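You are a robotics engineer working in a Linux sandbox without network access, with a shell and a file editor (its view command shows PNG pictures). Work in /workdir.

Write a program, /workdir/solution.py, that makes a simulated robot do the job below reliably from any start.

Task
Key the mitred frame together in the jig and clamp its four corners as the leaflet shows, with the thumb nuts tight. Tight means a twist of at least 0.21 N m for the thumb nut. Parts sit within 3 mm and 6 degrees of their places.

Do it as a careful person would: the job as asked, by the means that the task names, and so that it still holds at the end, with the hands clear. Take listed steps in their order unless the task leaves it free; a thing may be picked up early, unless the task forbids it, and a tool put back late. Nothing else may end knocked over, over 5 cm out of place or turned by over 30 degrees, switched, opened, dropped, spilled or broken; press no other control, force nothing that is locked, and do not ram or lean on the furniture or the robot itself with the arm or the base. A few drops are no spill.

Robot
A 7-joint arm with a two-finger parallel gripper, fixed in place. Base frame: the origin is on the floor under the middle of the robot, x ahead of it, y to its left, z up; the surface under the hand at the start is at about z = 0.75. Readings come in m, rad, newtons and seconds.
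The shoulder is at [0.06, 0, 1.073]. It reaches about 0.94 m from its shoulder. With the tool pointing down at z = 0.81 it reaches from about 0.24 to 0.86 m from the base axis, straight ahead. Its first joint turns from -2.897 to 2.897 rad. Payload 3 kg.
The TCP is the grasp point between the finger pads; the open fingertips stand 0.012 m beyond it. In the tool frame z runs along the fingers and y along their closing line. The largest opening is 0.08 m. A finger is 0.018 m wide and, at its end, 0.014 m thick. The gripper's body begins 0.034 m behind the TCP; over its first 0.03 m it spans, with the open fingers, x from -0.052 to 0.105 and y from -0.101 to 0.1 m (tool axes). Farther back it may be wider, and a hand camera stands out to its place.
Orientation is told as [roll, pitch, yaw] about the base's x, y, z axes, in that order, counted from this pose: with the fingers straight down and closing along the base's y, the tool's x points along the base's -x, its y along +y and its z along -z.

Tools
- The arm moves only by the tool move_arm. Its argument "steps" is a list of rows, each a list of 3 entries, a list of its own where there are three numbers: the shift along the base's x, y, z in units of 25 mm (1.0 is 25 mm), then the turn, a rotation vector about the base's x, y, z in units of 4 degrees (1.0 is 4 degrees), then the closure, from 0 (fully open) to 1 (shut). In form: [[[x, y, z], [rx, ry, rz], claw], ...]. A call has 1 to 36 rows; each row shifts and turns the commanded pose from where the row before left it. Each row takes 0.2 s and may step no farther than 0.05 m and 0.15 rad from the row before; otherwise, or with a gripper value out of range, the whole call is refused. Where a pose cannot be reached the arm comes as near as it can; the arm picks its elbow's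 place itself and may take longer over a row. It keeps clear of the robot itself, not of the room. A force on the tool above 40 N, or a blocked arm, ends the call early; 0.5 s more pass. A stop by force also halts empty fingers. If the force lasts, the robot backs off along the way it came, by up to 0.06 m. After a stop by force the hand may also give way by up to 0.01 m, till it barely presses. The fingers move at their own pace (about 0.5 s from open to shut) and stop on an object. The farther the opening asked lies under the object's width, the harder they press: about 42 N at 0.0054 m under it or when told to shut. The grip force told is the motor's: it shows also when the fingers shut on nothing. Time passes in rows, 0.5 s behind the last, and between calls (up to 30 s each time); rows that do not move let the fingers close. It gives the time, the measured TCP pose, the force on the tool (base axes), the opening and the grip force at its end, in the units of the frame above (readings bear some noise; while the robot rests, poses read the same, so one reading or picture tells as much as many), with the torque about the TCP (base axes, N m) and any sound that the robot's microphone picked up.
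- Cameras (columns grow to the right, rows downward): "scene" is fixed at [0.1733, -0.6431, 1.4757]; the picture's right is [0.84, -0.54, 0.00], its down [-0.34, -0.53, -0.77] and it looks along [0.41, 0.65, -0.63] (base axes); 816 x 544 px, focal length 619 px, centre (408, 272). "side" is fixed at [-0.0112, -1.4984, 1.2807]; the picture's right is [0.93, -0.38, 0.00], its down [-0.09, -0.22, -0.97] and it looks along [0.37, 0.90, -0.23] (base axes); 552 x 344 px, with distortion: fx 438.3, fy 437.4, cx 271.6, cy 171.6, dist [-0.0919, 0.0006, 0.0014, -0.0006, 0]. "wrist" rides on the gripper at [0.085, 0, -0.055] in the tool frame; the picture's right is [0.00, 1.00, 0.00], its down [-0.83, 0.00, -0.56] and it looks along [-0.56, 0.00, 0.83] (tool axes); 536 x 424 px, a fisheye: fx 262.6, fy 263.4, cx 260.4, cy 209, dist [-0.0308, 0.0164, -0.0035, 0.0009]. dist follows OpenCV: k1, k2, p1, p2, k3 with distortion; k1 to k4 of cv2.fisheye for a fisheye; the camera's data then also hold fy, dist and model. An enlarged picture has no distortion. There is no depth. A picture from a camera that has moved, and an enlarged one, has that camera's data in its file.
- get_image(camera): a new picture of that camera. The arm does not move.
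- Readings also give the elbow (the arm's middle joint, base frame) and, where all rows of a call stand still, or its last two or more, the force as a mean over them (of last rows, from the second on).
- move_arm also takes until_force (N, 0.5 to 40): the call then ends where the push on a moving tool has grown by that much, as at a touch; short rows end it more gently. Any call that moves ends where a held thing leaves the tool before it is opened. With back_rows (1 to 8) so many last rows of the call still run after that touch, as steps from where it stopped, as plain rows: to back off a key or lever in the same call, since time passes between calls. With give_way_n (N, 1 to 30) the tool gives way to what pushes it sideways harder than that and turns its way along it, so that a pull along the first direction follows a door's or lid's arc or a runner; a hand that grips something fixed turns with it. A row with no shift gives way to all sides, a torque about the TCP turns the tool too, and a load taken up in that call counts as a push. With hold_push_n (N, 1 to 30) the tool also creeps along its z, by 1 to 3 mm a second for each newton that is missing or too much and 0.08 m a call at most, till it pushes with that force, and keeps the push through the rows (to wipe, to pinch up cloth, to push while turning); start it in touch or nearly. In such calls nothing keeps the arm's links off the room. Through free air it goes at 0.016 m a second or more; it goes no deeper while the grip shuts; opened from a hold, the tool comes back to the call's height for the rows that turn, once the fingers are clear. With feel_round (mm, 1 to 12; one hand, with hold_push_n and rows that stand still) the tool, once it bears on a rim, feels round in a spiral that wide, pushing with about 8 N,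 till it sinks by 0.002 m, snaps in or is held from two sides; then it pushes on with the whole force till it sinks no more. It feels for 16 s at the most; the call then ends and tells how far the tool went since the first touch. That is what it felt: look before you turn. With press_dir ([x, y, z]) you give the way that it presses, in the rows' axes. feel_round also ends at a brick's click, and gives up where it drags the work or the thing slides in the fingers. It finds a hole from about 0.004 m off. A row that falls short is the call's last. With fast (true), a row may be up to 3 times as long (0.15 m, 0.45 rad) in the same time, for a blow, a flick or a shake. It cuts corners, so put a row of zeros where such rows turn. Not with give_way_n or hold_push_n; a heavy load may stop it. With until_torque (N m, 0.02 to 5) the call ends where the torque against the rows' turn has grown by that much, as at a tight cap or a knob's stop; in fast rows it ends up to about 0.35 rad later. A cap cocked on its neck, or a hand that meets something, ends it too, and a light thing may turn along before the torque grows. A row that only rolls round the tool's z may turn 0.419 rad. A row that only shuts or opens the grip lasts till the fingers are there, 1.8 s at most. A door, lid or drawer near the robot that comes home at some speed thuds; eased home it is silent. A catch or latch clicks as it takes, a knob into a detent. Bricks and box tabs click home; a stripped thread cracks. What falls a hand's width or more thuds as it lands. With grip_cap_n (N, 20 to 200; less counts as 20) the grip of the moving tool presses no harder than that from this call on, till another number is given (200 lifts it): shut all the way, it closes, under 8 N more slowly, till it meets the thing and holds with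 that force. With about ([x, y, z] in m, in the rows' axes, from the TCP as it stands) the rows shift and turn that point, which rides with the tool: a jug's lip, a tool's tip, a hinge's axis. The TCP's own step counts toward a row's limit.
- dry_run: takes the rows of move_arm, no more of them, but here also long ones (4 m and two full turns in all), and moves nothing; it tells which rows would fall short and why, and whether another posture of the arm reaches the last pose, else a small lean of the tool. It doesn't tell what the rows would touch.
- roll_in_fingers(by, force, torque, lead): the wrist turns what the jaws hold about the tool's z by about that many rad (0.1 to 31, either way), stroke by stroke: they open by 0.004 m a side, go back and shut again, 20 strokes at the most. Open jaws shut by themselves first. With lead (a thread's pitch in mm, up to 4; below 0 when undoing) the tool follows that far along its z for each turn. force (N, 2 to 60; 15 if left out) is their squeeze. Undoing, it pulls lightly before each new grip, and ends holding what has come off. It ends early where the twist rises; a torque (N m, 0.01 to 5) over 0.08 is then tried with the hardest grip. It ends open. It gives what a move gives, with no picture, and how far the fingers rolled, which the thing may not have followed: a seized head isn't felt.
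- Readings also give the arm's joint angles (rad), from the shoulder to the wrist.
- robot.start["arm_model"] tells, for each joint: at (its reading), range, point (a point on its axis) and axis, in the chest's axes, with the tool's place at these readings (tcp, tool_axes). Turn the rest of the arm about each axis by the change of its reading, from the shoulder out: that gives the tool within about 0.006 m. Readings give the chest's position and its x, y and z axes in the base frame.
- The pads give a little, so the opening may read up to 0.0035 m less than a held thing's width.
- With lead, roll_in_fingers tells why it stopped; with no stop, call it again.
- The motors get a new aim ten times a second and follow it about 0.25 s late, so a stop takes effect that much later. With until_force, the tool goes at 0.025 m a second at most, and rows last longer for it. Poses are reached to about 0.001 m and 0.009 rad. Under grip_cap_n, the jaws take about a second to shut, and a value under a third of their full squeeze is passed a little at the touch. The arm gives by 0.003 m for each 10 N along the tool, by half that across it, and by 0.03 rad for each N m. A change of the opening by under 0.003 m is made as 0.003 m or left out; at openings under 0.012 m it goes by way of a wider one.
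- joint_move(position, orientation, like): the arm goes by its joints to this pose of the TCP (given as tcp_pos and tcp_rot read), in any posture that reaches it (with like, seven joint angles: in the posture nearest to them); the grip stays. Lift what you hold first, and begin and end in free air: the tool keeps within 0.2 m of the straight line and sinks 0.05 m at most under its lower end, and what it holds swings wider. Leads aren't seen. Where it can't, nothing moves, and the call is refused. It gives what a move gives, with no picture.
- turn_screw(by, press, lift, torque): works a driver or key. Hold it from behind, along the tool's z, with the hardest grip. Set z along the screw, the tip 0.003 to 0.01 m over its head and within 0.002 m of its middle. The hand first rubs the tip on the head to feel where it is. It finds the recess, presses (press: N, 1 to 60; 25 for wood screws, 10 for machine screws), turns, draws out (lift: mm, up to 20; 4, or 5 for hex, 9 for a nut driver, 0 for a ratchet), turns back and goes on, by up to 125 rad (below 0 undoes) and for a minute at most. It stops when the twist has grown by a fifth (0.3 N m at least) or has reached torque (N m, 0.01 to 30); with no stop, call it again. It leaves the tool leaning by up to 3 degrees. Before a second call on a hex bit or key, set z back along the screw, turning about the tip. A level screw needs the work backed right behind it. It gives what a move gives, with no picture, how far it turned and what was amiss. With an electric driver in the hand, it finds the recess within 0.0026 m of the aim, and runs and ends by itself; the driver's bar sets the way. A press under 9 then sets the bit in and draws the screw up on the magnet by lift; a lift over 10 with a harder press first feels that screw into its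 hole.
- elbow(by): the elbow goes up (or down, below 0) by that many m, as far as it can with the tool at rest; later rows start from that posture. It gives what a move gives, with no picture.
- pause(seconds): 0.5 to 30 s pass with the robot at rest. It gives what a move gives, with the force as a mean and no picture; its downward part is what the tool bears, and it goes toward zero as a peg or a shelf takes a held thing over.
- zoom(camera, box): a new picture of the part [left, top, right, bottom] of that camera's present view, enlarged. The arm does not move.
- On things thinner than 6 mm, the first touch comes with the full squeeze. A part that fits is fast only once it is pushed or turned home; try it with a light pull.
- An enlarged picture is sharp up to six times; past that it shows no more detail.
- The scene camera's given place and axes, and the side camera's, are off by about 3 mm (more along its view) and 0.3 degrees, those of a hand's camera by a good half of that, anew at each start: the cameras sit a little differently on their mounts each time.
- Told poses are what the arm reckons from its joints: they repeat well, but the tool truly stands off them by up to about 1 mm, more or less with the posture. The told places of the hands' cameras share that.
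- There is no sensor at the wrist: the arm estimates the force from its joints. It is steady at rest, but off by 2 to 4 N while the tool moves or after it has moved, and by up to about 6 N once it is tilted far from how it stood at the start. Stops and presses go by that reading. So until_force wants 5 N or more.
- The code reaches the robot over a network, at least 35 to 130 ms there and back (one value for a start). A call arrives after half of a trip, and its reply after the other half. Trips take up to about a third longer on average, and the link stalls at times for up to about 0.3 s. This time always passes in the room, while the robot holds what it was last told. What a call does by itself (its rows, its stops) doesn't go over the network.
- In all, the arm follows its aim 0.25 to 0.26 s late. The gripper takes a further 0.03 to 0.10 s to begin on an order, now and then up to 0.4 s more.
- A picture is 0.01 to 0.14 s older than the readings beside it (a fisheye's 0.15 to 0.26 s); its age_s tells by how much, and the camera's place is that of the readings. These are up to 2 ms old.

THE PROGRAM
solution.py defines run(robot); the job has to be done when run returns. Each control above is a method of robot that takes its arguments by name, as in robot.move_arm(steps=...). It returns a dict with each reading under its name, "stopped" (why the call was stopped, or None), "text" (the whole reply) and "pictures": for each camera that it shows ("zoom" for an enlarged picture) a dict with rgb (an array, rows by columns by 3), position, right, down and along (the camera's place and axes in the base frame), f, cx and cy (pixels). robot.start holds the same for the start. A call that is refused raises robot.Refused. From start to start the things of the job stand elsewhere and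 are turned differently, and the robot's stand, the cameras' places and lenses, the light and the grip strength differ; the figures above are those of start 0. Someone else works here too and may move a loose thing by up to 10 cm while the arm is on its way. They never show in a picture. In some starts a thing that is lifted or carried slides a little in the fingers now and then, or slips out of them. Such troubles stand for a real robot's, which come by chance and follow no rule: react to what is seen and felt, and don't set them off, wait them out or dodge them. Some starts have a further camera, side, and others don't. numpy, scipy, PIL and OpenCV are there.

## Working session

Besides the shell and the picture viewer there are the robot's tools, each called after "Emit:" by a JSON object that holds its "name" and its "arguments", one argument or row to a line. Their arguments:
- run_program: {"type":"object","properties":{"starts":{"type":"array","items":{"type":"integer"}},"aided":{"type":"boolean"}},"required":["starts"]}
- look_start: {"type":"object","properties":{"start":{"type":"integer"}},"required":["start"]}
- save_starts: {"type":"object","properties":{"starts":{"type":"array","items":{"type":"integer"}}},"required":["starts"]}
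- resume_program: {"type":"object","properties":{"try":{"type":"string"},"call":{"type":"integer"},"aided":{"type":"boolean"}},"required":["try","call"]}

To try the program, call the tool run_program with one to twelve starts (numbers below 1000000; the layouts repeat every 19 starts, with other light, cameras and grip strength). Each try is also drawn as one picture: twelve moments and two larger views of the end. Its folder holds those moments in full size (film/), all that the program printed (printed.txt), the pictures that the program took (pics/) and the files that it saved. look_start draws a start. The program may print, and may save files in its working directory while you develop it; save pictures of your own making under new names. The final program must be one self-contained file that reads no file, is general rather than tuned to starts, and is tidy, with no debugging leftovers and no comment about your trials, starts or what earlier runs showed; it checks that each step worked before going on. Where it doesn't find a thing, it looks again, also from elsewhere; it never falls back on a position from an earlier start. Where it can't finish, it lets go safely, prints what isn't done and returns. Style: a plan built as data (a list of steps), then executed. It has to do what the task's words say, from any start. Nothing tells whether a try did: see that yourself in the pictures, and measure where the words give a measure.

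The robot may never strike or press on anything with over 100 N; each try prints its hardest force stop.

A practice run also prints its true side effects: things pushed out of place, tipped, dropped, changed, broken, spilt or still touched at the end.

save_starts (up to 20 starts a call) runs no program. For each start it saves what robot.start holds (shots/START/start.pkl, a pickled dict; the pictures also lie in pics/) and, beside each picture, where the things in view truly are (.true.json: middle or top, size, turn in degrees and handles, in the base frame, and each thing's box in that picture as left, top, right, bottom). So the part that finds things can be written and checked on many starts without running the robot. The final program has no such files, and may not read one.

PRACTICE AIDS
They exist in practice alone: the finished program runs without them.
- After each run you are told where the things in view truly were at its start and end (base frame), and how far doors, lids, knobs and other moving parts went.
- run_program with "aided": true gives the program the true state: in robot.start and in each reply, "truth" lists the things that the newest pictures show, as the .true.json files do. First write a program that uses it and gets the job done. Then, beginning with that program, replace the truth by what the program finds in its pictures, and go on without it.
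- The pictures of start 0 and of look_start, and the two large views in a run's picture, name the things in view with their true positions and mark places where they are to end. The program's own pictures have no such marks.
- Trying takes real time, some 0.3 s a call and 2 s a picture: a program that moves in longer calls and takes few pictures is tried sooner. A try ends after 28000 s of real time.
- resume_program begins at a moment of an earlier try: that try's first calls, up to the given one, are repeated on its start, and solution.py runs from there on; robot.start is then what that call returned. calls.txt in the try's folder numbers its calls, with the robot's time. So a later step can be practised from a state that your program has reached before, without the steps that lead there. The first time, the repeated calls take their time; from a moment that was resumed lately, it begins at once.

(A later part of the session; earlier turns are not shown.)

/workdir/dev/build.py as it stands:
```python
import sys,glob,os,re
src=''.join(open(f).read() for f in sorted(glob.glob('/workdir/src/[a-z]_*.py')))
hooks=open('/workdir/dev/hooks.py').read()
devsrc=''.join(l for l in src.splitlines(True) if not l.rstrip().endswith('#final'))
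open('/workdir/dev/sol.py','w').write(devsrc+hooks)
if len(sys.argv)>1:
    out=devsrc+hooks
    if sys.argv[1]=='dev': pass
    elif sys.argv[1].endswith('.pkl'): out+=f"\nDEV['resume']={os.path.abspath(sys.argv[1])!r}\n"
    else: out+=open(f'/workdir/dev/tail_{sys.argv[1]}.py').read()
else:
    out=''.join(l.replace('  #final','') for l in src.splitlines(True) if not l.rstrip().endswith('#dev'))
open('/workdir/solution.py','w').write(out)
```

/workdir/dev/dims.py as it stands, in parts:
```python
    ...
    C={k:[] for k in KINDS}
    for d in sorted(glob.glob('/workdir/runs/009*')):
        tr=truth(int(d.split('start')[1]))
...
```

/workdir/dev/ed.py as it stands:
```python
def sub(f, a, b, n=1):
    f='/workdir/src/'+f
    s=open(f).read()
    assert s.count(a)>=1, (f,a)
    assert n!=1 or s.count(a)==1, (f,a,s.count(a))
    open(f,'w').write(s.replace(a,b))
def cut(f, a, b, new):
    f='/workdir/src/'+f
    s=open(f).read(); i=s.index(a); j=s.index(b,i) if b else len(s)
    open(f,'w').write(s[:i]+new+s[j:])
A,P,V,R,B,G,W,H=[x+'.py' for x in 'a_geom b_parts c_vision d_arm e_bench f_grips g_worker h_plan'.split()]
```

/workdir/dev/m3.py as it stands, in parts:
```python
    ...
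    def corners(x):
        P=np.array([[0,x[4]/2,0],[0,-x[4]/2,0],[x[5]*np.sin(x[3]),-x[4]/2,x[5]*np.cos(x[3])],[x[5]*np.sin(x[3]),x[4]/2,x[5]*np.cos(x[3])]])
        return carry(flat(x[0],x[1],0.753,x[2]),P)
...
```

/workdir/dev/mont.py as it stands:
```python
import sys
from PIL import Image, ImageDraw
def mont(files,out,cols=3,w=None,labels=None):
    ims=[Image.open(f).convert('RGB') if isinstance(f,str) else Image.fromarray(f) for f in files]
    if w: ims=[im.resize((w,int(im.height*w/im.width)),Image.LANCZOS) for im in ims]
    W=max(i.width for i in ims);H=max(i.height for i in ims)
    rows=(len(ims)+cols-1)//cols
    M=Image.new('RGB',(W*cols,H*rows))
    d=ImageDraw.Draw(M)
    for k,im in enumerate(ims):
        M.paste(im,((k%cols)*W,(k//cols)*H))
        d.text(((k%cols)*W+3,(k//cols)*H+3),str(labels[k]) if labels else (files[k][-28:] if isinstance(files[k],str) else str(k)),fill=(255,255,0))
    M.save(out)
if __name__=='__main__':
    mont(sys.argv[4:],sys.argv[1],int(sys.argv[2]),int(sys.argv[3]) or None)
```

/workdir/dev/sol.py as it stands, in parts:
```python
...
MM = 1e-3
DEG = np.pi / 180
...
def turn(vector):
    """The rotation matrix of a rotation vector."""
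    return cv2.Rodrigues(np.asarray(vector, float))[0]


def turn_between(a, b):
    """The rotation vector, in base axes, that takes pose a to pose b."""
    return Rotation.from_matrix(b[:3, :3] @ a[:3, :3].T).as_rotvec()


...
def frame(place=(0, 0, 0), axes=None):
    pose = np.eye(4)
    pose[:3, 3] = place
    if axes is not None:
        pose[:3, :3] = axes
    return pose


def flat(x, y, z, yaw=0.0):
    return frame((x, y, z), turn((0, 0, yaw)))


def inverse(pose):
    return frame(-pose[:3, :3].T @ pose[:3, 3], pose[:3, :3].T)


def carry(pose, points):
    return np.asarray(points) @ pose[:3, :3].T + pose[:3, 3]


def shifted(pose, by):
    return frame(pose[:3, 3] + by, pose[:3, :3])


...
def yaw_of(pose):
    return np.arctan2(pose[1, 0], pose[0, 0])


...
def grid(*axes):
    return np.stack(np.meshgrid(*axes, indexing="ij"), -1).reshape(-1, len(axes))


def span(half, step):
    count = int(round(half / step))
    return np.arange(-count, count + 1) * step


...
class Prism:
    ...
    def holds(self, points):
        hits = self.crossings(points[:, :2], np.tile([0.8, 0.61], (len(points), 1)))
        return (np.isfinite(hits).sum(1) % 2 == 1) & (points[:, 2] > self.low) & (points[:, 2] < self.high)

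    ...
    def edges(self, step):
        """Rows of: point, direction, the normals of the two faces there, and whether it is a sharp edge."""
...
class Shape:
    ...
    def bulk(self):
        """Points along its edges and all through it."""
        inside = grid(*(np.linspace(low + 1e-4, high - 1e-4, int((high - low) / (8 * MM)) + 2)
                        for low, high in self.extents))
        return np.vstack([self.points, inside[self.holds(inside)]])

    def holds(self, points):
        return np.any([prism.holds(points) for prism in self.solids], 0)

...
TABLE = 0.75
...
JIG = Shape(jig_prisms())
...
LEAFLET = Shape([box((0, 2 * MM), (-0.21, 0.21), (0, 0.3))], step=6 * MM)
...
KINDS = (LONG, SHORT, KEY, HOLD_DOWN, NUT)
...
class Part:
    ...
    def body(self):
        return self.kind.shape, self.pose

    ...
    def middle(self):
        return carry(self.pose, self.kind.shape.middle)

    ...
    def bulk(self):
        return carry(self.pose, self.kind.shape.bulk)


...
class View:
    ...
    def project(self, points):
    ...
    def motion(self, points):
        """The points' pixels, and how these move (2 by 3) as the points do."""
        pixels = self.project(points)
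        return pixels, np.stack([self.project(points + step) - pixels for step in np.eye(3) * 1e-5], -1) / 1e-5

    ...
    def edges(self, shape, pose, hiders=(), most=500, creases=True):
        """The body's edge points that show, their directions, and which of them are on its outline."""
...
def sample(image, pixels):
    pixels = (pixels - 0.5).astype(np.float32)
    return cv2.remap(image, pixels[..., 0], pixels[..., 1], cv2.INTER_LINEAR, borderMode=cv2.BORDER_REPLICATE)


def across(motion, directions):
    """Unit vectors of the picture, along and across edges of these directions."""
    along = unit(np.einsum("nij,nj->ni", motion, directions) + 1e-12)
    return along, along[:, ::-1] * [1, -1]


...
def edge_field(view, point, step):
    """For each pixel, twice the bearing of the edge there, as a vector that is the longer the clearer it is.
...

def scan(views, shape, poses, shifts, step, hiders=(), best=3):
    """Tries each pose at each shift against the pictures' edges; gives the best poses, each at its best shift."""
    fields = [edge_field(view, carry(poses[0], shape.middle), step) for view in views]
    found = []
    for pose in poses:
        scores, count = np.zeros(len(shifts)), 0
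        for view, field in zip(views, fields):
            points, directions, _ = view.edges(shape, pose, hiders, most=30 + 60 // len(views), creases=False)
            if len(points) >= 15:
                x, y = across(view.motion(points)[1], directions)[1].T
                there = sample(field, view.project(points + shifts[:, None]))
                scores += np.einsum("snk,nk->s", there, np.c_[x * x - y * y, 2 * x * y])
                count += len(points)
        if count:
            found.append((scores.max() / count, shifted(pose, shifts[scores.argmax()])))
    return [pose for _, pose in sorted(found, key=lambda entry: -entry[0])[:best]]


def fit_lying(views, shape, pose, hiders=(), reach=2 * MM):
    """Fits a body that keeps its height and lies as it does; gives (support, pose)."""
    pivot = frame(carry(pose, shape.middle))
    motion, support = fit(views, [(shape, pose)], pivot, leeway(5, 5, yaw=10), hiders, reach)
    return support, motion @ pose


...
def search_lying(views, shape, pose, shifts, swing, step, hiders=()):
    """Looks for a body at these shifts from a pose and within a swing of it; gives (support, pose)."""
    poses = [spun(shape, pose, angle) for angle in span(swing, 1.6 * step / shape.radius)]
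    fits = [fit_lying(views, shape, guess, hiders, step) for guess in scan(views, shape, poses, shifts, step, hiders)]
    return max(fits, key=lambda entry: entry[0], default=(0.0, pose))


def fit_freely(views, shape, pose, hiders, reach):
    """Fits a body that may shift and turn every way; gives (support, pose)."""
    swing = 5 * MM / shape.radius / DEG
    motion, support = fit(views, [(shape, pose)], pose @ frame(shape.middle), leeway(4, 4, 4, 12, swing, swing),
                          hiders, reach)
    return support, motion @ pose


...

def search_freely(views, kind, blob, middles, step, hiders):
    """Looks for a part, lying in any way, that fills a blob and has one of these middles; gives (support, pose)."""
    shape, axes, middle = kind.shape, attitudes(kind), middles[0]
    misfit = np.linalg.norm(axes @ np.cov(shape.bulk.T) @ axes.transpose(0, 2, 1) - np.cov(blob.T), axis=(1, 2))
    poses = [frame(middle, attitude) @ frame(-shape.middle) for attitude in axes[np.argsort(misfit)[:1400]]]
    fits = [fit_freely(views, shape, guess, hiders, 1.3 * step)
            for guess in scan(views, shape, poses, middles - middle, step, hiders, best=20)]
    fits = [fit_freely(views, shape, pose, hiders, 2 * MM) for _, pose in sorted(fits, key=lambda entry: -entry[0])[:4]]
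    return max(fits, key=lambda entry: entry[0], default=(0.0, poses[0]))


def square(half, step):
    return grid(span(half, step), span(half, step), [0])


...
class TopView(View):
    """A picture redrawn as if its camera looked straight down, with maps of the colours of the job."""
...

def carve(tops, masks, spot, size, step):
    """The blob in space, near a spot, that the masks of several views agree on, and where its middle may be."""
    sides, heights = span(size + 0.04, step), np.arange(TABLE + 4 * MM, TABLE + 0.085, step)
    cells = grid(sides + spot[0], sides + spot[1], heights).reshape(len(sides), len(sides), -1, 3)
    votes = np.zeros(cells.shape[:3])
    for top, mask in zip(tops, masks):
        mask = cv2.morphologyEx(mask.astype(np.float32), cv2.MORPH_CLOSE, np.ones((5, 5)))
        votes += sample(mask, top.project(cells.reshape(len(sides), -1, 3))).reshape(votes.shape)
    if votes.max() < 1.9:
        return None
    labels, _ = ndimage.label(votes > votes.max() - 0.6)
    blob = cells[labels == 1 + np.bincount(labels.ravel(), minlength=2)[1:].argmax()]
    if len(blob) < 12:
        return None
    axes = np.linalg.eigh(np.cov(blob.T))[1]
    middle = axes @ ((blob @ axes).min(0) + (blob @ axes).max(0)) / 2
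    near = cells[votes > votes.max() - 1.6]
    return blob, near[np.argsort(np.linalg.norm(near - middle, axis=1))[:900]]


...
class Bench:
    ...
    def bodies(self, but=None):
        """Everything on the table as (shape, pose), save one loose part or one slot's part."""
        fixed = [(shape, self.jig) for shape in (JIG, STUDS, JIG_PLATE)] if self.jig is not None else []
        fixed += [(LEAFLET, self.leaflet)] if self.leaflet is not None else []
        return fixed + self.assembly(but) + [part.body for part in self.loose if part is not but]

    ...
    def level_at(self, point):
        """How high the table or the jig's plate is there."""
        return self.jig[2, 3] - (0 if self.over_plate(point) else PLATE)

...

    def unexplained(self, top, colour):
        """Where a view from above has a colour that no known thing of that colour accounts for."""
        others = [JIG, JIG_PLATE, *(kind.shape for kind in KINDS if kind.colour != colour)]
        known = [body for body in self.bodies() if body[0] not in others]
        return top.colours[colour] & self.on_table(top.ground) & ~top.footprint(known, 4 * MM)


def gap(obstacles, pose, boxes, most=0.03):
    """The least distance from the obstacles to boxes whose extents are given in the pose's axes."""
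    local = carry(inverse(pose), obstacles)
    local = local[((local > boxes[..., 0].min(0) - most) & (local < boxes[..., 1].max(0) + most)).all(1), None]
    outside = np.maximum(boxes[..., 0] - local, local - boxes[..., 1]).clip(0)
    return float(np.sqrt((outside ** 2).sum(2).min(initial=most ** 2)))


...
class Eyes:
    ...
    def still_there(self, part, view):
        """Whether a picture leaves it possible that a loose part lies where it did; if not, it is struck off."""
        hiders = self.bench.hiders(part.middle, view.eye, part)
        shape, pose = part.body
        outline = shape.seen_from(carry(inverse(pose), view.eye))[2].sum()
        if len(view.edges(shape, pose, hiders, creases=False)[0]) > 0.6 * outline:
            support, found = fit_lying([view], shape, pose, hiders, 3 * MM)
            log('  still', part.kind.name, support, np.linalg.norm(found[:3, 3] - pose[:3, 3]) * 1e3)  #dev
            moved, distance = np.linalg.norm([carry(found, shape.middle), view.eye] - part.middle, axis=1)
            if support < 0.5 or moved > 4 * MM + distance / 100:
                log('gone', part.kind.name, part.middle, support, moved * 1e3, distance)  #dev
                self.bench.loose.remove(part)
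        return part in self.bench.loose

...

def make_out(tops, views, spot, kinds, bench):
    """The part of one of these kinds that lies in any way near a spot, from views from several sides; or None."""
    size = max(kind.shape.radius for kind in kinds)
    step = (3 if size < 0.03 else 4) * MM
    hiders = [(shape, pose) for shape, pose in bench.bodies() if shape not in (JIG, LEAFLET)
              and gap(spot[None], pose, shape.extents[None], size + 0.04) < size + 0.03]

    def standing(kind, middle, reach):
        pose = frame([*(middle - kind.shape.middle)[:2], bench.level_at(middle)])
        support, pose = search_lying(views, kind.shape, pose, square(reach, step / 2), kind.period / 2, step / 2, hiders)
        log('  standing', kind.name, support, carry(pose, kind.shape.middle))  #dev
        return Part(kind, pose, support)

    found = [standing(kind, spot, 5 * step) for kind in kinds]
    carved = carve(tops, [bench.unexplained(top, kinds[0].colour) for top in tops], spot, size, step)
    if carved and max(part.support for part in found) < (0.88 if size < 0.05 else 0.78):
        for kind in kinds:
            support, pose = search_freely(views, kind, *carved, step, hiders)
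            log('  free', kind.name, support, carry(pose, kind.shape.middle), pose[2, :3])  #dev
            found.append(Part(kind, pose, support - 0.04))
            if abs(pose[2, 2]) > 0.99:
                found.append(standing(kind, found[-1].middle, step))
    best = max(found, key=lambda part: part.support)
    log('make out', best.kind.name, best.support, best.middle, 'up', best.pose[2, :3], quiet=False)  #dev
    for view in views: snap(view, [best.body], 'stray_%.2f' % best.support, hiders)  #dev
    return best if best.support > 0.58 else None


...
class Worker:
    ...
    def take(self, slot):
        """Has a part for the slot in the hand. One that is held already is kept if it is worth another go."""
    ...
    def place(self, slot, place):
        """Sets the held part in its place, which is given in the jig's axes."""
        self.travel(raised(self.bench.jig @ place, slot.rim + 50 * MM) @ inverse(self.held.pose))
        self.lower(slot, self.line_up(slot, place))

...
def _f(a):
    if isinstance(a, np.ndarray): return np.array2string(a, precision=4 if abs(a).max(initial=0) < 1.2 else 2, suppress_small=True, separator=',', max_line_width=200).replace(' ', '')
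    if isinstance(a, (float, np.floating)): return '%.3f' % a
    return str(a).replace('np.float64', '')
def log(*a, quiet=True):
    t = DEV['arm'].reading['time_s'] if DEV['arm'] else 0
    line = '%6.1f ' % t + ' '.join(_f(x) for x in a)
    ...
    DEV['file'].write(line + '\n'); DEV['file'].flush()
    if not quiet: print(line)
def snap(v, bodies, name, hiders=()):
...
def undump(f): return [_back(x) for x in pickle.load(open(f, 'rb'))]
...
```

Emit:
{"name": "run_program", "arguments": {
  "starts": [3]
}}

```text
start 3: the program ran to its end; ended at 100 s after 31 calls; force stops 0; side effects: none; picture: runs/021_start3/film.png
truly, at the start (base frame, m): long mitred moulding middle [0.625, 0.273, 0.759], turned -175.0 degrees; short mitred moulding middle [0.727, 0.431, 0.759], turned -6.0 degrees; long mitred moulding middle [0.638, 0.341, 0.759], turned 0.0 degrees; short mitred moulding middle [0.569, 0.563, 0.759], turned 66.0 degrees; butterfly key middle [0.714, -0.229, 0.764], turned 1.0 degrees; corner hold-down middle [0.553, -0.18, 0.765], turned 65.0 degrees; butterfly key middle [0.829, -0.221, 0.764], turned 136.0 degrees; corner hold-down middle [0.557, -0.392, 0.765], turned 44.0 degrees; butterfly key middle [0.75, -0.381, 0.764], turned 11.0 degrees; corner hold-down middle [0.43, -0.218, 0.765], turned 103.0 degrees; butterfly key middle [0.702, -0.306, 0.764], turned -124.0 degrees; corner hold-down middle [0.846, -0.411, 0.765], turned -72.0 degrees; thumb nut middle [0.532, -0.272, 0.759], turned 58.0 degrees; thumb nut middle [0.656, -0.365, 0.759], turned -91.0 degrees; thumb nut middle [0.705, -0.18, 0.759], turned 10.0 degrees; thumb nut middle [0.888, -0.277, 0.759], turned 115.0 degrees
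truly, at the end (base frame, m): long mitred moulding middle [0.625, 0.273, 0.759], turned -175.0 degrees; short mitred moulding middle [0.727, 0.431, 0.759], turned -6.0 degrees; long mitred moulding middle [0.638, 0.341, 0.759], turned 0.0 degrees; short mitred moulding middle [0.569, 0.563, 0.759], turned 66.0 degrees; butterfly key middle [0.714, -0.229, 0.764], turned 1.0 degrees; corner hold-down middle [0.553, -0.18, 0.765], turned 65.0 degrees; butterfly key middle [0.829, -0.221, 0.764], turned 136.0 degrees; corner hold-down middle [0.557, -0.392, 0.765], turned 44.0 degrees; butterfly key middle [0.75, -0.381, 0.764], turned 11.0 degrees; corner hold-down middle [0.43, -0.218, 0.765], turned 103.0 degrees; butterfly key middle [0.702, -0.306, 0.764], turned -124.0 degrees; corner hold-down middle [0.846, -0.411, 0.765], turned -72.0 degrees; thumb nut middle [0.532, -0.272, 0.759], turned 58.0 degrees; thumb nut middle [0.656, -0.365, 0.759], turned -91.0 degrees; thumb nut middle [0.705, -0.18, 0.759], turned 10.0 degrees; thumb nut middle [0.888, -0.277, 0.759], turned 115.0 degrees
34]
  38.6 lookout [0.7197,-0.2993,1.0403] [-0.15,0.63,-0.39,1.28,0.24,1.28,-0.54] [0.3,-0.07,1.28]
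  41.4 lookout [0.4192,-0.2994,1.0408] [-0.17,-0.23,-0.51,2.38,-0.13,0.98,-0.59] [0.05,-0.04,1.4]
  44.4 lookout [0.379,0.0503,1.0404] [0.13,-0.69,0.03,2.79,0.03,1.05,0.13] [-0.08,-0.01,1.37]
  47.5 lookout [0.4197,0.4207,1.0406] [0.35,0.06,0.52,2.09,-0.03,1.,0.88] [0.13,0.07,1.38]
  49.9 lookout [0.6395,0.4203,1.0406] [0.35,0.6,0.38,1.33,-0.22,1.25,0.74] [0.28,0.11,1.29]
  53.3 side [0.4498,0.0512,0.9013] [0.01,-0.14,0.12,2.74,0.03,0.53,1.42] [0.1,0.01,1.4]
  57.9 side [0.4496,0.0512,0.9013] [0.2,-0.14,-0.07,2.74,-0.01,0.53,-0.65] [0.1,0.,1.4]
  62.4 side [0.4496,0.0511,0.9014] [0.38,-0.14,-0.26,2.74,-0.07,0.53,-2.7] [0.1,-0.01,1.4]
  63.3 elbow [0.4496,0.0511,0.9013] [0.38,-0.14,-0.26,2.74,-0.07,0.53,-2.7] [0.1,-0.01,1.4]
time_s: 63.3
tcp_pos: [0.4504, 0.0519, 0.9018]
tcp_rot: [0.0 ... 532, -2.697]
elbow: [0.1001, -0.007, 1.3972]
out of reach, approached as far as the arm can: row 1
chest position: [0.0002, 0.0, 1.0732]
chest axes: [[1.0, 0.0, 0.0], [0.0, 1.0, 0.0], [0.0, 0.0, 1.0]]
  69.1 mid [0.5991,0.0504,0.9995] [0.26,0.07,-0.17,2.18,0.01,0.89,0.08] [0.16,0.01,1.38]
  70.0 elbow [0.5991,0.0505,0.9996] [0.26,0.07,-0.17,2.18,0.01,0.89,0.08] [0.16,0.01,1.38]
  71.9 lookout [0.7195,0.0504,1.0397] [0.22,0.38,-0.16,1.64,0.07,1.13,0.04] [0.25,0.03,1.34]
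  74.9 lookout [0.7193,-0.2999,1.0405] [-0.24,0.61,-0.27,1.28,0.16,1.26,-0.5] [0.29,-0.08,1.29]
  77.7 lookout [0.4197,-0.2997,1.0407] [-0.25,-0.22,-0.43,2.38,-0.11,0.97,-0.61] [0.06,-0.03,1.4]
  80.6 lookout [0.38,0.0509,1.0404] [0.04,-0.69,0.11,2.78,0.08,1.04,0.09] [-0.08,0.,1.37]
  83.8 lookout [0.4201,0.4206,1.0404] [0.24,0.06,0.63,2.09,-0.04,1.,0.9] [0.13,0.07,1.38]
  86.2 lookout [0.6403,0.4198,1.0397] [0.29,0.62,0.47,1.33,-0.28,1.26,0.77] [0.28,0.1,1.29]
  89.6 side [0.4497,0.0505,0.9005] [-0.07,-0.14,0.21,2.74,0.06,0.53,1.4] [0.1,0.02,1.4]
  94.1 side [0.4497,0.0509,0.9004] [0.12,-0.13,0.01,2.74,0.01,0.54,-0.66] [0.1,0.01,1.4]
  98.7 side [0.4505,0.051,0.9005] [0.3,-0.13,-0.17,2.74,-0.05,0.54,-2.71] [0.1,-0.,1.4]
  99.7 joint_move [0.4505,0.0509,0.9004] [0.17,-0.13,-0.04,2.74,-0.01,0.54,-2.74] [0.1,0.,1.4]
.9, 2.0, 0.6]
wrist_torque: [-0.17, -0.29, 0.12]
gripper_width: 0.0801
gripper_force: 0.1
joint angles: [0.171, -0.129, -0.042, 2.738, -0.014, 0.536, -2.735]
elbow: [0.101, 0.0039, 1.397]
chest position: [0.0002, -0.0001, 1.0732]
chest axes: [[1.0, 0.0, 0.0], [0.0, 1.0, 0.0001], [0.0, -0.0001, 1.0]]
```

```bash
cd /workdir; ls runs/020_start3/dumps runs/020_start7/dumps | tr '\n' ' ' | cut -c1-900; ls runs/020_start3/snaps | grep stray | head -20 | tr '\n' ' '; ls runs/020_start7/snaps | grep stray | head -30| tr '\n' ' '; cat > /tmp/m.py <<'E'
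import sys,glob,cv2,numpy as np
fs=[f for p in sys.argv[2:] for f in sorted(glob.glob(p))]
n=int(sys.argv[1]); ims=[cv2.resize(cv2.imread(f),(400,400),interpolation=cv2.INTER_AREA) for f in fs]
for im,f in zip(ims,fs): cv2.putText(im,f.split('/')[-1][:-4],(4,16),0,0.5,(0,255,0),1)
while len(ims)%n: ims.append(ims[0]*0)
cv2.imwrite('/workdir/viz/t1.png',np.vstack([np.hstack(ims[i:i+n]) for i in range(0,len(ims),n)]))
E
python3 /tmp/m.py 3 'runs/020_start3/snaps/*_00360_stray*' 'runs/020_start7/snaps/*_00318_stray*' 'runs/020_start7/snaps/*_00434_stray*'
```

```text
runs/020_start3/dumps: 001_stray.pkl 002_stray.pkl 003_stray.pkl 004_stray.pkl 005_stray.pkl 006_stray.pkl 007_stray.pkl 008_stray.pkl 009_stray.pkl 010_stray.pkl 011_stray.pkl 012_stray.pkl 013_stray.pkl 014_stray.pkl 015_stray.pkl 016_stray.pkl 017_stray.pkl 018_stray.pkl  runs/020_start7/dumps: 001_stray.pkl 002_stray.pkl 003_stray.pkl 004_stray.pkl 005_stray.pkl 006_stray.pkl 007_stray.pkl 008_stray.pkl 009_stray.pkl 010_stray.pkl 011_stray.pkl 012_stray.pkl 013_stray.pkl 014_stray.pkl 015_stray.pkl 016_stray.pkl 017_stray.pkl 018_stray.pkl 019_stray.pkl 020_stray.pkl 021_stray.pkl 022_stray.pkl 023_stray.pkl 024_stray.pkl 025_stray.pkl 026_stray.pkl 027_stray.pkl 028_stray.pkl 029_stray.pkl 030_stray.pkl 031_stray.pkl 032_stray.pkl 033_stray.pkl 034_stray.pkl 035_stray.pkl 036_stray.pkl 037_stray.pkl 038_stray.pkl 039_stray.pkl 040_stray.pkl 041_stray.pkl 042_stray.pkl 043_stray.pkl
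026_00158_stray_0.29.jpg 027_00158_stray_0.29.jpg 028_00158_stray_0.29.jpg 029_00206_stray_0.80.jpg 030_00206_stray_0.80.jpg 031_00206_stray_0.80.jpg 034_00274_stray_0.83.jpg 035_00274_stray_0.83.jpg 036_00274_stray_0.83.jpg 037_00297_stray_0.15.jpg 038_00297_stray_0.15.jpg 039_00297_stray_0.15.jpg 046_00360_stray_0.31.jpg 047_00360_stray_0.31.jpg 048_00360_stray_0.31.jpg 050_00410_stray_0.33.jpg 051_00410_stray_0.33.jpg 052_00410_stray_0.33.jpg 053_00472_stray_0.27.jpg 054_00472_stray_0.27.jpg 018_00137_stray_0.44.jpg 019_00137_stray_0.44.jpg 020_00137_stray_0.44.jpg 022_00197_stray_0.85.jpg 023_00197_stray_0.85.jpg 024_00197_stray_0.85.jpg 025_00245_stray_0.70.jpg 026_00245_stray_0.70.jpg 027_00245_stray_0.70.jpg 029_00318_stray_0.60.jpg 030_00318_stray_0.60.jpg 031_00318_stray_0.60.jpg 039_00434_stray_0.28.jpg 040_00434_stray_0.28.jpg 041_00434_stray_0.28.jpg 043_00488_stray_0.87.jpg 044_00488_stray_0.87.jpg 045_00488_stray_0.87.jpg 048_00541_stray_0.53.jpg 049_00541_stray_0.53.jpg 050_00541_stray_0.53.jpg 052_00598_stray_0.58.jpg 053_00598_stray_0.58.jpg 054_00598_stray_0.58.jpg 055_00631_stray_0.39.jpg 056_00631_stray_0.39.jpg 057_00631_stray_0.39.jpg 058_00681_stray_0.37.jpg 059_00681_stray_0.37.jpg 060_00681_stray_0.37.jpg 
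```

View /workdir/viz/t1.png

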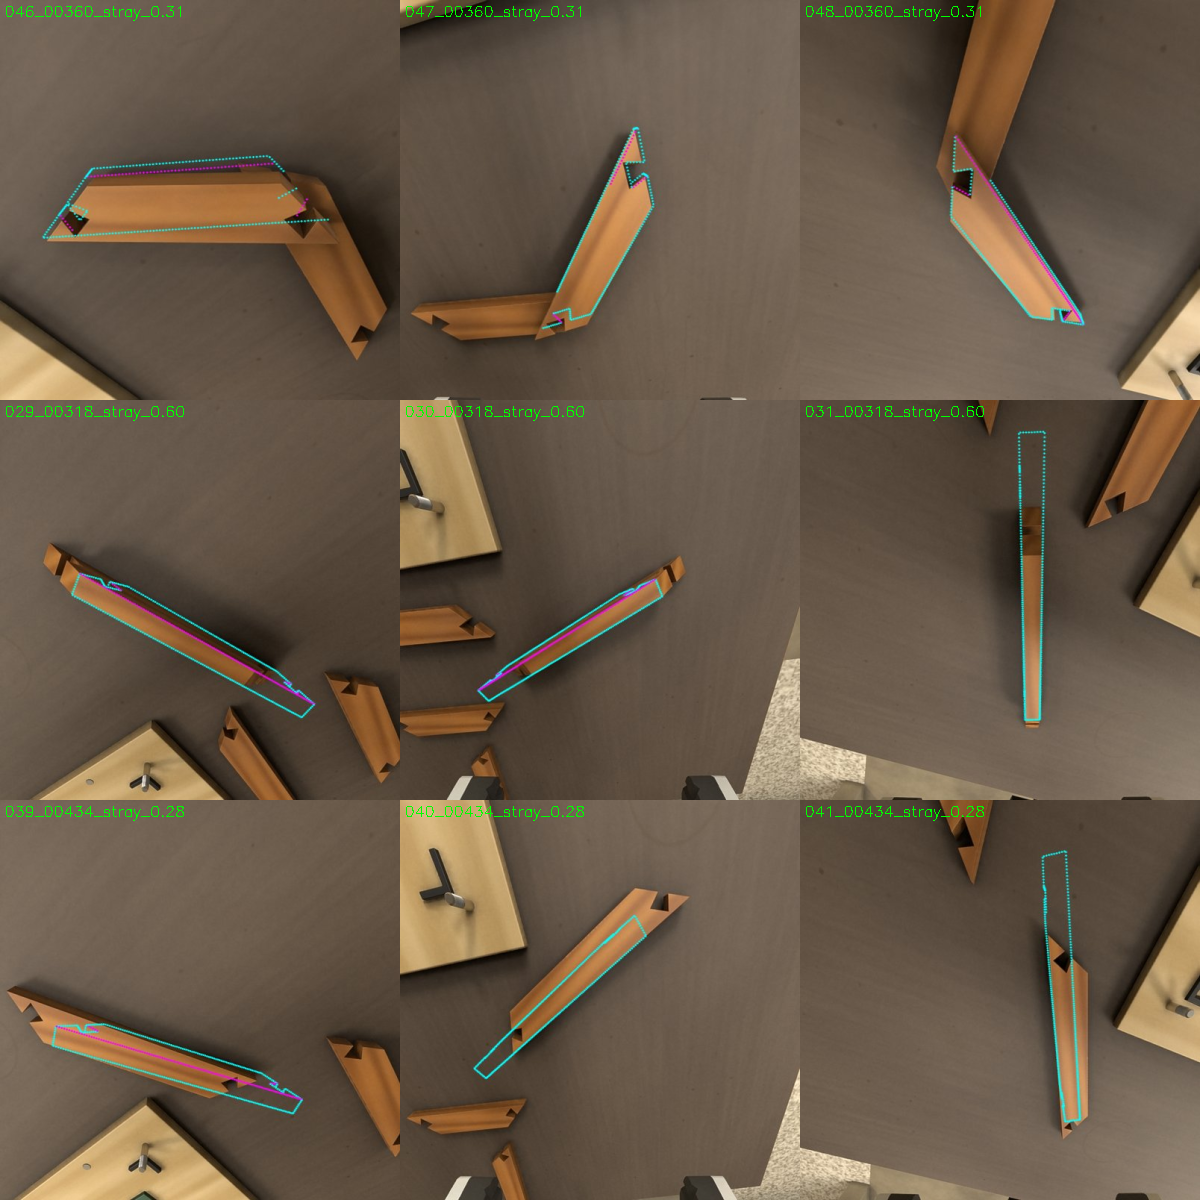

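```bash
cd /workdir; cat > /tmp/e2.py <<'E'
from ed import *
cut(V,'def scan(','def fit_lying','''def scan(views, shape, poses, shifts, step, hiders=(), best=3):
    """Tries poses at shifts, the same or each its own, against the pictures' edges; gives the best shifted poses."""
    fields = [edge_field(view, carry(poses[0], shape.middle), step) for view in views]
    found = []
    for pose, shifts in zip(poses, np.broadcast_to(shifts, (len(poses), *shifts.shape[-2:]))):
        scores, count = np.zeros(len(shifts)), 0
        for view, field in zip(views, fields):
            points, directions, _ = view.edges(shape, pose, hiders, most=30 + 60 // len(views), creases=False)
            if len(points) >= 15:
                x, y = across(view.motion(points)[1], directions)[1].T
                there = sample(field, view.project(points + shifts[:, None]))
                scores += np.einsum("snk,nk->s", there, np.c_[x * x - y * y, 2 * x * y])
                count += len(points)
        if count:
            found.append((scores.max() / count, shifted(pose, shifts[scores.argmax()])))
    return [pose for _, pose in sorted(found, key=lambda entry: -entry[0])[:best]]


''')
cut(V,'def search_freely(','def square(','''def search_freely(views, kind, hull, hiders):
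    """Looks for a part that lies in any way where the hull has room for it; gives (support, pose)."""
    shape, step = kind.shape, hull.step
    poses, shifts = hull.best_fillings(shape, attitudes(kind))
    fits = [fit_freely(views, shape, guess, hiders, 1.3 * step)
            for guess in scan(views, shape, poses, shifts, step, best=20)]
    fits = [fit_freely(views, shape, pose, hiders, 2 * MM) for _, pose in sorted(fits, key=lambda entry: -entry[0])[:4]]
    return max(fits, key=lambda entry: entry[0], default=(0.0, poses[0]))


''')
cut(V,'def carve(',None,'''class Hull:
    """The space round a spot in cells, each with a vote from every view that shows a colour there."""

    def __init__(self, tops, colour, news, bodies, spot, size, step):
        """news: for each view, where that colour is not accounted for by the known bodies."""
        sides, heights = span(size + 0.05, step), np.arange(TABLE - step / 2, TABLE + 0.09, step)
        self.step, self.cells = step, grid(sides + spot[0], sides + spot[1], heights)
        self.counts = np.array([len(sides), len(sides), len(heights)])
        empty = self.cells[:, 2] > TABLE
        for shape, pose in bodies:
            local = carry(inverse(pose), self.cells)
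            near = empty & ((local > shape.extents[:, 0]) & (local < shape.extents[:, 1])).all(1)
            empty[near] = ~shape.holds(local[near])
        self.votes = empty * self.count([np.where(top.valid, top.colours[colour], 0.5) for top in tops], tops)
        fresh = empty * self.count(news, tops)
        labels = ndimage.label((fresh > max(1.5, fresh.max() - 0.6)).reshape(self.counts))[0].ravel()
        self.blob = self.cells[labels == 1 + np.bincount(labels, minlength=2)[1:].argmax()]

    def count(self, masks, tops):
        return sum(sample(cv2.morphologyEx(mask.astype(np.float32), cv2.MORPH_CLOSE, np.ones((5, 5))),
                          top.project(self.cells.reshape(self.counts[0], -1, 3))) for mask, top in zip(masks, tops)).ravel()

    def best_fillings(self, shape, attitudes):
        """The poses with which a shape fills the hull best, at the blob, and for each the shifts worth a closer try."""
        misfit = attitudes @ np.cov(shape.bulk.T) @ attitudes.transpose(0, 2, 1) - np.cov(self.blob.T)
        attitudes = attitudes[np.argsort(np.linalg.norm(misfit, axis=(1, 2)))[:2500]]
        distance = np.linalg.norm(self.cells - self.blob.mean(0), axis=1)
        near = cKDTree(self.blob).query(self.cells, distance_upper_bound=4 * self.step)[0] < np.inf
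        middles = np.argsort(distance + ~near + (self.votes < self.votes.max() - 1.6))[:2500]
        points = shape.bulk[np.linspace(0, len(shape.bulk) - 1, 60).astype(int)] - shape.middle
        strides = np.array([self.counts[1] * self.counts[2], self.counts[2], 1])
        fills = np.array([self.votes.take(middles + (np.rint(points @ axes.T / self.step).astype(int) @ strides)[:, None],
                                          mode="clip").mean(0) for axes in attitudes])
        best = np.argsort(-fills.max(1))[:900]
        places = self.cells[middles][np.argsort(-fills[best], axis=1)[:, :300]]
        poses = [frame(place[0], axes) @ frame(-shape.middle) for place, axes in zip(places, attitudes[best])]
        return poses, places - places[:, :1]
''')
cut(B,'def make_out(',None,'''def make_out(tops, views, spot, kinds, bench):
    """The part of one of these kinds that lies in any way near a spot, from views from several sides; or None."""
    size, colour = max(kind.shape.radius for kind in kinds), kinds[0].colour
    step = (3 if size < 0.03 else 4) * MM
    near = [(shape, pose) for shape, pose in bench.bodies()
            if shape is not LEAFLET and gap(spot[None], pose, shape.extents[None], 1) < size + 0.03]
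    hiders = [body for body in near if body[0] is not JIG]
    found = []
    for kind in kinds:
        guess = frame([*(spot - kind.shape.middle)[:2], bench.level_at(spot)])
        _, guess = search_lying(views, kind.shape, guess, square(5 * step, step / 2), kind.period / 2, step, hiders)
        found.append(Part(kind, *fit_freely(views, kind.shape, guess, hiders, 2 * MM)[::-1]))
    log('  standing', [round(part.support, 2) for part in found])  #dev
    if max(part.support for part in found) < (0.85 if size < 0.05 else 0.78):
        hull = Hull(tops, colour, [bench.unexplained(top, colour) for top in tops], near, spot, size, step)
        if len(hull.blob) > 12:
            found += [Part(kind, *search_freely(views, kind, hull, hiders)[::-1]) for kind in kinds]
    best = max(found, key=lambda part: part.support)
    log('make out', best.kind.name, best.support, best.middle, 'up', best.pose[2, :3], quiet=False)  #dev
    for view in views: snap(view, [best.body], 'stray_%.2f' % best.support, hiders)  #dev
    bench.set_level(best)
    return best if best.support > 0.58 else None
''')
sub(B,'''    def unexplained(self''','''    def set_level(self, part):
        """Takes a part that is all but upright on the table or the plate to be just that."""
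        shape, level = part.kind.shape, self.level_at(part.middle)
        foot = carry(part.pose, shape.corners[shape.corners[:, 2] == 0])
        if part.pose[2, 2] > 0.997 and abs(foot[:, 2] - level).max() < 2.7 * MM:
            part.pose = flat(*part.middle[:2], level, yaw_of(part.pose)) @ frame(-shape.middle * [1, 1, 0])

    def unexplained(self''')
sub(B,'''            if support < 0.5 or moved >''','''            if support < 0.65 - distance or moved >''')
E
dev/py /tmp/e2.py; python3 dev/build.py dev; cat > dev/t_stray.py <<'E'
from off import *
import sol
sol.log=lambda *a,**k: None
for f in [f for p in sys.argv[1:] for f in sorted(glob.glob('/workdir/runs/'+p+'*stray.pkl'))]:
    src,tc,views,spot,ks,bench=undump(f)
    tops=[TopView(v,tc) for v in src]
    out=[]
    sol.log=lambda *a,**k: out.append(' '.join(sol._f(x) for x in a))
    t=time.time(); make_out(tops,views,spot,[KINDS[k] for k in ks],bench)
    print(f.split('/')[-3],f.split('/')[-1][:3],'%.0fs'%(time.time()-t),' '.join(out).replace('make out',''),flush=True)
E
(dev/py dev/t_stray.py '020_start3/dumps/00[1256789]' '019_start3/dumps/00[135]' > /tmp/o1 &  dev/py dev/t_stray.py '020_start7/dumps/00[13456789]' '020_start7/dumps/01[0-3]' > /tmp/o2; wait); cat /tmp/o1 /tmp/o2
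```

```text
020_start3 001 12s   standing [(0.33)]  long moulding 0.328 [0.5499,0.1361,0.7796] up [-0.0279,-0.0848,0.996]
020_start3 002 12s   standing [(0.26)]  long moulding 0.837 [0.5138,0.1587,0.7763] up [0.1301,0.0866,0.9877]
020_start3 005 10s   standing [(0.28)]  short moulding 0.359 [0.6295,0.3831,0.7732] up [0.3493,0.1668,0.922]
020_start3 006 10s   standing [(0.34)]  short moulding 0.343 [0.6288,0.3859,0.7616] up [-0.023,0.0132,0.9996]
020_start3 007 10s   standing [(0.26)]  short moulding 0.263 [0.6241,0.3793,0.7604] up [-0.0161,-0.0251,0.9996]
020_start3 008 10s   standing [(0.29)]  short moulding 0.285 [0.6292,0.3861,0.7616] up [-0.0056,-0.008,1.]
020_start3 009 7s   standing [(0.68)]  thumb nut 0.682 [0.6554,-0.3632,0.7582] up [0.0056,0.0084,0.9999]
019_start3 001 12s   standing [(0.25)]  long moulding 0.857 [0.7045,0.1594,0.7851] up [-0.0043,1.,-0.0004]
019_start3 003 12s   standing [(0.09)]  long moulding 0.822 [0.7043,0.1601,0.7848] up [-0.0041,1.,-0.0023]
019_start3 005 12s   standing [(0.27)]  long moulding 0.775 [0.389,0.1652,0.7684] up [-0.0184,0.9998,0.0087]
020_start7 001 12s   standing [(0.25)]  long moulding 0.728 [0.7143,0.2432,0.7683] up [0.004,1.,0.0022]
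020_start7 003 12s   standing [(0.21)]  long moulding 0.736 [0.7141,0.2433,0.7681] up [0.0025,1.,0.0014]
020_start7 004 11s   standing [(0.15)]  long moulding 0.909 [0.4955,0.3107,0.7683] up [0.0017,1.,0.0037]
020_start7 005 12s   standing [(0.26)]  long moulding 0.485 [0.5435,0.2648,0.7634] up [-0.0012,-0.6641,0.7476]
020_start7 006 1s   standing [(0.89)]  long moulding 0.892 [0.5249,0.2561,0.7597] up [-0.0001,-0.0064,1.]
020_start7 007 7s   standing [(0.51)]  thumb nut 0.522 [0.498,-0.1122,0.7596] up [0.0131,-0.0092,0.9999]
020_start7 008 7s   standing [(0.61)]  thumb nut 0.613 [0.4975,-0.1123,0.7599] up [-0.0015,-0.0005,1.]
020_start7 009 12s   standing [(0.49)]  long moulding 0.494 [0.6967,0.0342,0.781] up [-0.0175,-0.0076,0.9998]
020_start7 010 13s   standing [(0.47)]  long moulding 0.714 [0.696,0.0338,0.7893] up [-0.0934,-0.0014,0.9956]
020_start7 011 3s   standing [(0.5), (0.82)]  short moulding 0.819 [0.7155,0.565,0.7595] up [0.0031,-0.0006,1.]
020_start7 012 12s   standing [(0.07)]  long moulding 0.758 [0.6961,0.0336,0.789] up [-0.0945,0.001,0.9955]
020_start7 013 2s   standing [(0.85)]  long moulding 0.850 [0.4606,0.0505,0.7597] up [0.0003,0.0146,0.9999]
```

```bash
cd /workdir; cat > /tmp/t5.py <<'E'
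from off import *
import sol
sol.log=lambda *a,**k: None
def load(f):
    src,tc,views,spot,ks,bench=undump(f)
    return [TopView(v,tc) for v in src],views,spot,[KINDS[k] for k in ks],bench
rows=[]
for a,b in (('020_start7/dumps/005','020_start7/dumps/006'),('020_start7/dumps/009','020_start7/dumps/012'),('020_start3/dumps/001','020_start3/dumps/002')):
    good=make_out(*load(f'runs/{b}_stray.pkl'))
    tops,views,spot,kinds,bench=load(f'runs/{a}_stray.pkl')
    sh=good.kind.shape
    near=[(s,p) for s,p in bench.bodies() if s is not LEAFLET and gap(spot[None],p,s.extents[None],1)<sh.radius+0.03]
    hid=[b for b in near if b[0] is not JIG]
    s,p=fit_freely(views,sh,good.pose,hid,2*MM)
    hull=Hull(tops,'orange',[bench.unexplained(t,'orange') for t in tops],near,spot,sh.radius,4*MM)
    poses,shifts=hull.best_fillings(sh,attitudes(good.kind))
    ang=np.array([min(np.linalg.norm(turn_between(q,p)),np.linalg.norm(turn_between(q,p@frame(axes=turn((0,np.pi,0)))))) for q in poses])/DEG
    i=ang.argmin(); mid=carry(p,sh.middle)
    print(a,'true support',s,'mid',mid,'spot',spot,'blob',len(hull.blob),hull.blob.mean(0),np.ptp(hull.blob,axis=0),'rank',i,ang[i],'dist',np.linalg.norm(carry(poses[i],sh.middle)+shifts[i]-mid,axis=1).min())
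    row=[]
    for t in tops:
        img=t.rgb.copy(); m=t.colours['orange']; img[m]=img[m]//2+np.array([0,0,127],np.uint8); img[~t.valid]//=2; row.append(img)
    rows.append(np.hstack(row))
Image.fromarray(np.vstack(rows)).save('viz/t1.png')
E
dev/py /tmp/t5.py
```

```text
020_start7/dumps/005 true support 0.7782561894510226 mid [0.525 0.256 0.76 ] spot [0.52  0.32  0.797] blob 1689 [0.579 0.29  0.774] [0.084 0.068 0.072] rank 878 27.16713414091484 dist 0.01733167462683526
020_start7/dumps/009 true support 0.7407407407407407 mid [0.696 0.034 0.788] spot [0.686 0.055 0.765] blob 990 [0.728 0.041 0.795] [0.064 0.032 0.06 ] rank 643 42.220440115939844 dist 0.004976578584149069
020_start3/dumps/001 true support 0.8014861995753716 mid [0.513 0.158 0.776] spot [0.571 0.119 0.765] blob 472 [0.544 0.144 0.796] [0.04  0.04  0.068] rank 893 55.17925635032006 dist 0.002539650657497708
```

View /workdir/viz/t1.png

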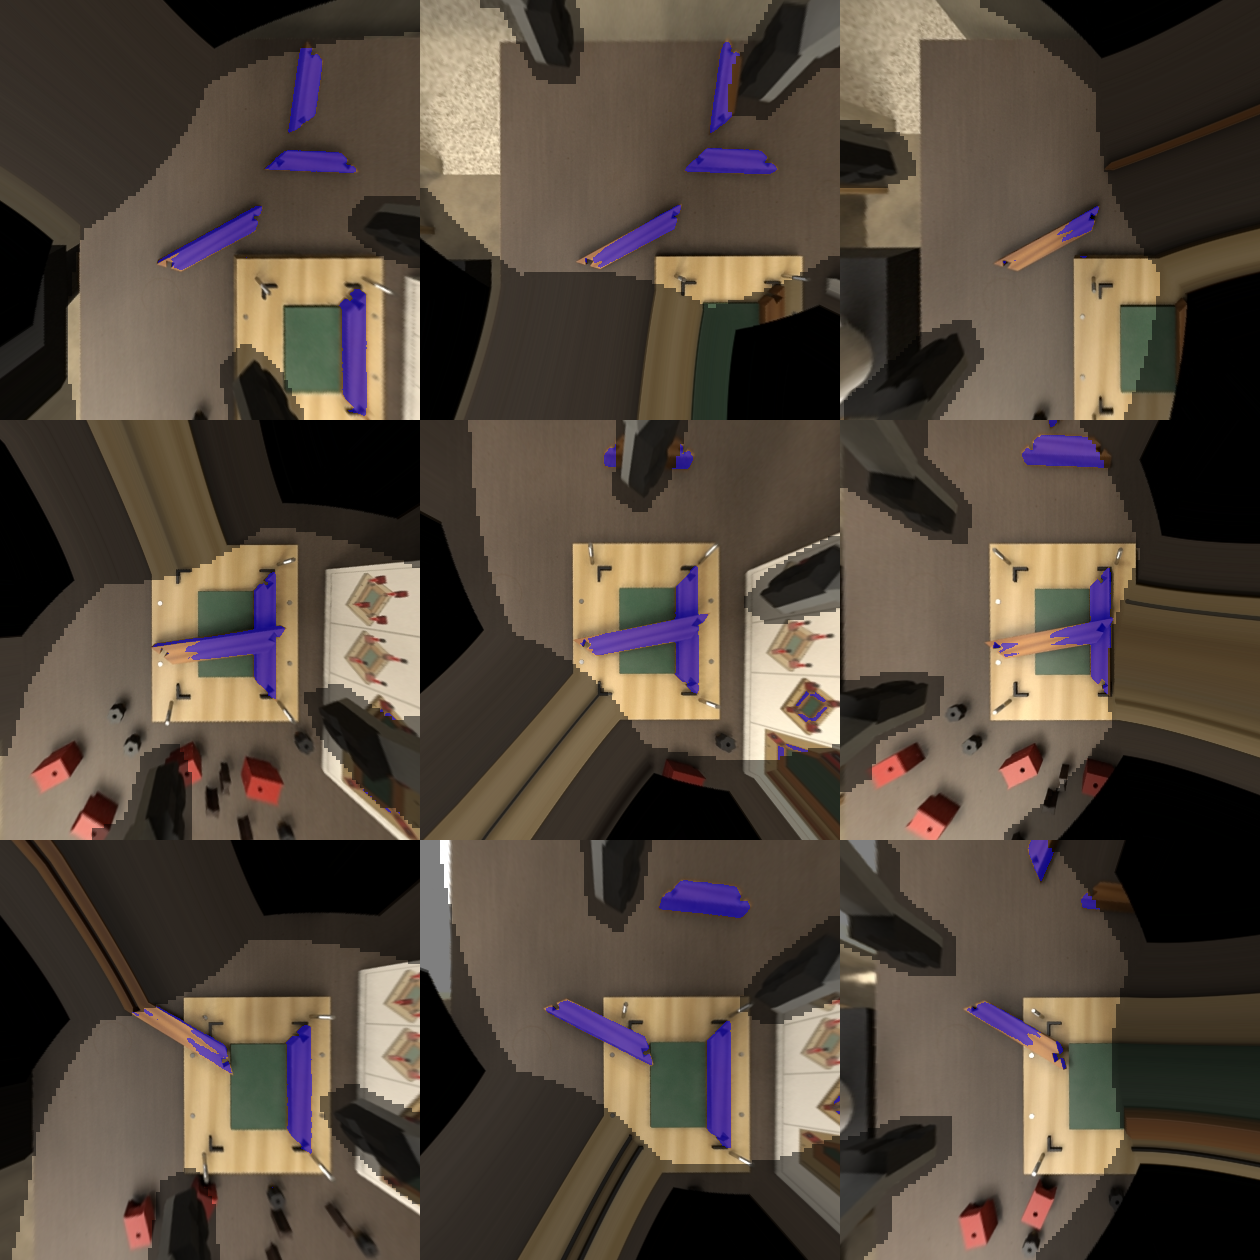

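```bash
cd /workdir; ls runs | tr '\n' ' '; cat > /tmp/t6.py <<'E'
from off import *
import matplotlib
E
dev/py /tmp/t6.py 2>&1 | tail -1; cat dev/common.py; ls shots | tr '\n' ' '; ls runs/008_start*/pics 2>/dev/null | head -3; for d in runs/00*; do echo -n "$d:$(ls $d/pics 2>/dev/null | grep -c wrist.png) "; done
```

```text
002_start0 004_start0 005_start0 006_start0 007_start17 007_start18 007_start2 007_start4 007_start5 007_start9 008_start9 009_start14 009_start17 009_start18 009_start2 009_start5 010_start0 011_start0 012_start0 013_start0 013_start17 013_start2 013_start5 014_start0 015_start0 016_start0 017_start0 018_start1 018_start17 018_start2 018_start3 018_start5 018_start7 019_start3 019_start7 020_start3 020_start7 021_start3 ModuleNotFoundError: No module named 'matplotlib'
import pickle,json,numpy as np,cv2,os,glob
from PIL import Image
def load_start(s):
    st=pickle.load(open(f'/workdir/shots/{s}/start.pkl','rb'))
    th={}
    for c in st['pictures']:
        for t in json.load(open(f'/workdir/shots/{s}/pics/000_{c}.true.json'))['things']:
            th[tuple(t['centre'])]=t
    return st,list(th.values())
def load_pic(path):
    p=json.load(open(path.replace('.png','.json')))
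    for k in('position','right','down','along'):p[k]=np.array(p[k],float)
    p['rgb']=np.array(Image.open(path).convert('RGB'))
    return p
def proj(p,X):
    X=np.asarray(X,float)
    d=X-p['position']
    x=d@p['right'];y=d@p['down'];z=d@p['along']
    m=p.get('model');fy=p.get('fy',p['f'])
    if m=='fisheye':
        r=np.hypot(x,y);th=np.arctan2(r,z);k=p['dist']
        td=th*(1+k[0]*th**2+k[1]*th**4+k[2]*th**6+k[3]*th**8)
        s=td/np.maximum(r,1e-12);a=x*s;b=y*s
    else:
        a=x/z;b=y/z
        if m=='radial':
            k1,k2,p1,p2,k3=p['dist'];r2=a*a+b*b;g=1+k1*r2+k2*r2*r2+k3*r2**3
            a,b=a*g+2*p1*a*b+p2*(r2+2*a*a),b*g+p1*(r2+2*b*b)+2*p2*a*b
    return np.stack([p['f']*a+p['cx'],fy*b+p['cy']],-1)
def ortho(p,x0,x1,y0,y1,z,res):
    # rows: x decreasing ; cols: y decreasing (as seen from the robot)
    xs=np.arange(x1,x0,-res);ys=np.arange(y1,y0,-res)
    G=np.stack([*np.meshgrid(xs,ys,indexing='ij'),np.full((len(xs),len(ys)),z)],-1)
    uv=proj(p,G).astype(np.float32)-0.5
    return cv2.remap(p['rgb'],uv[...,0],uv[...,1],cv2.INTER_CUBIC)
0 1 10 11 12 13 14 15 16 17 18 2 3 4 5 6 7 8 9 000_scene.json
000_scene.png
000_side.json
runs/002_start0:1 runs/004_start0:14 runs/005_start0:44 runs/006_start0:0 runs/007_start17:11 runs/007_start18:11 runs/007_start2:11 runs/007_start4:11 runs/007_start5:11 runs/007_start9:11 runs/008_start9:12 runs/009_start14:12 runs/009_start17:12 runs/009_start18:13 runs/009_start2:12 runs/009_start5:12 
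```

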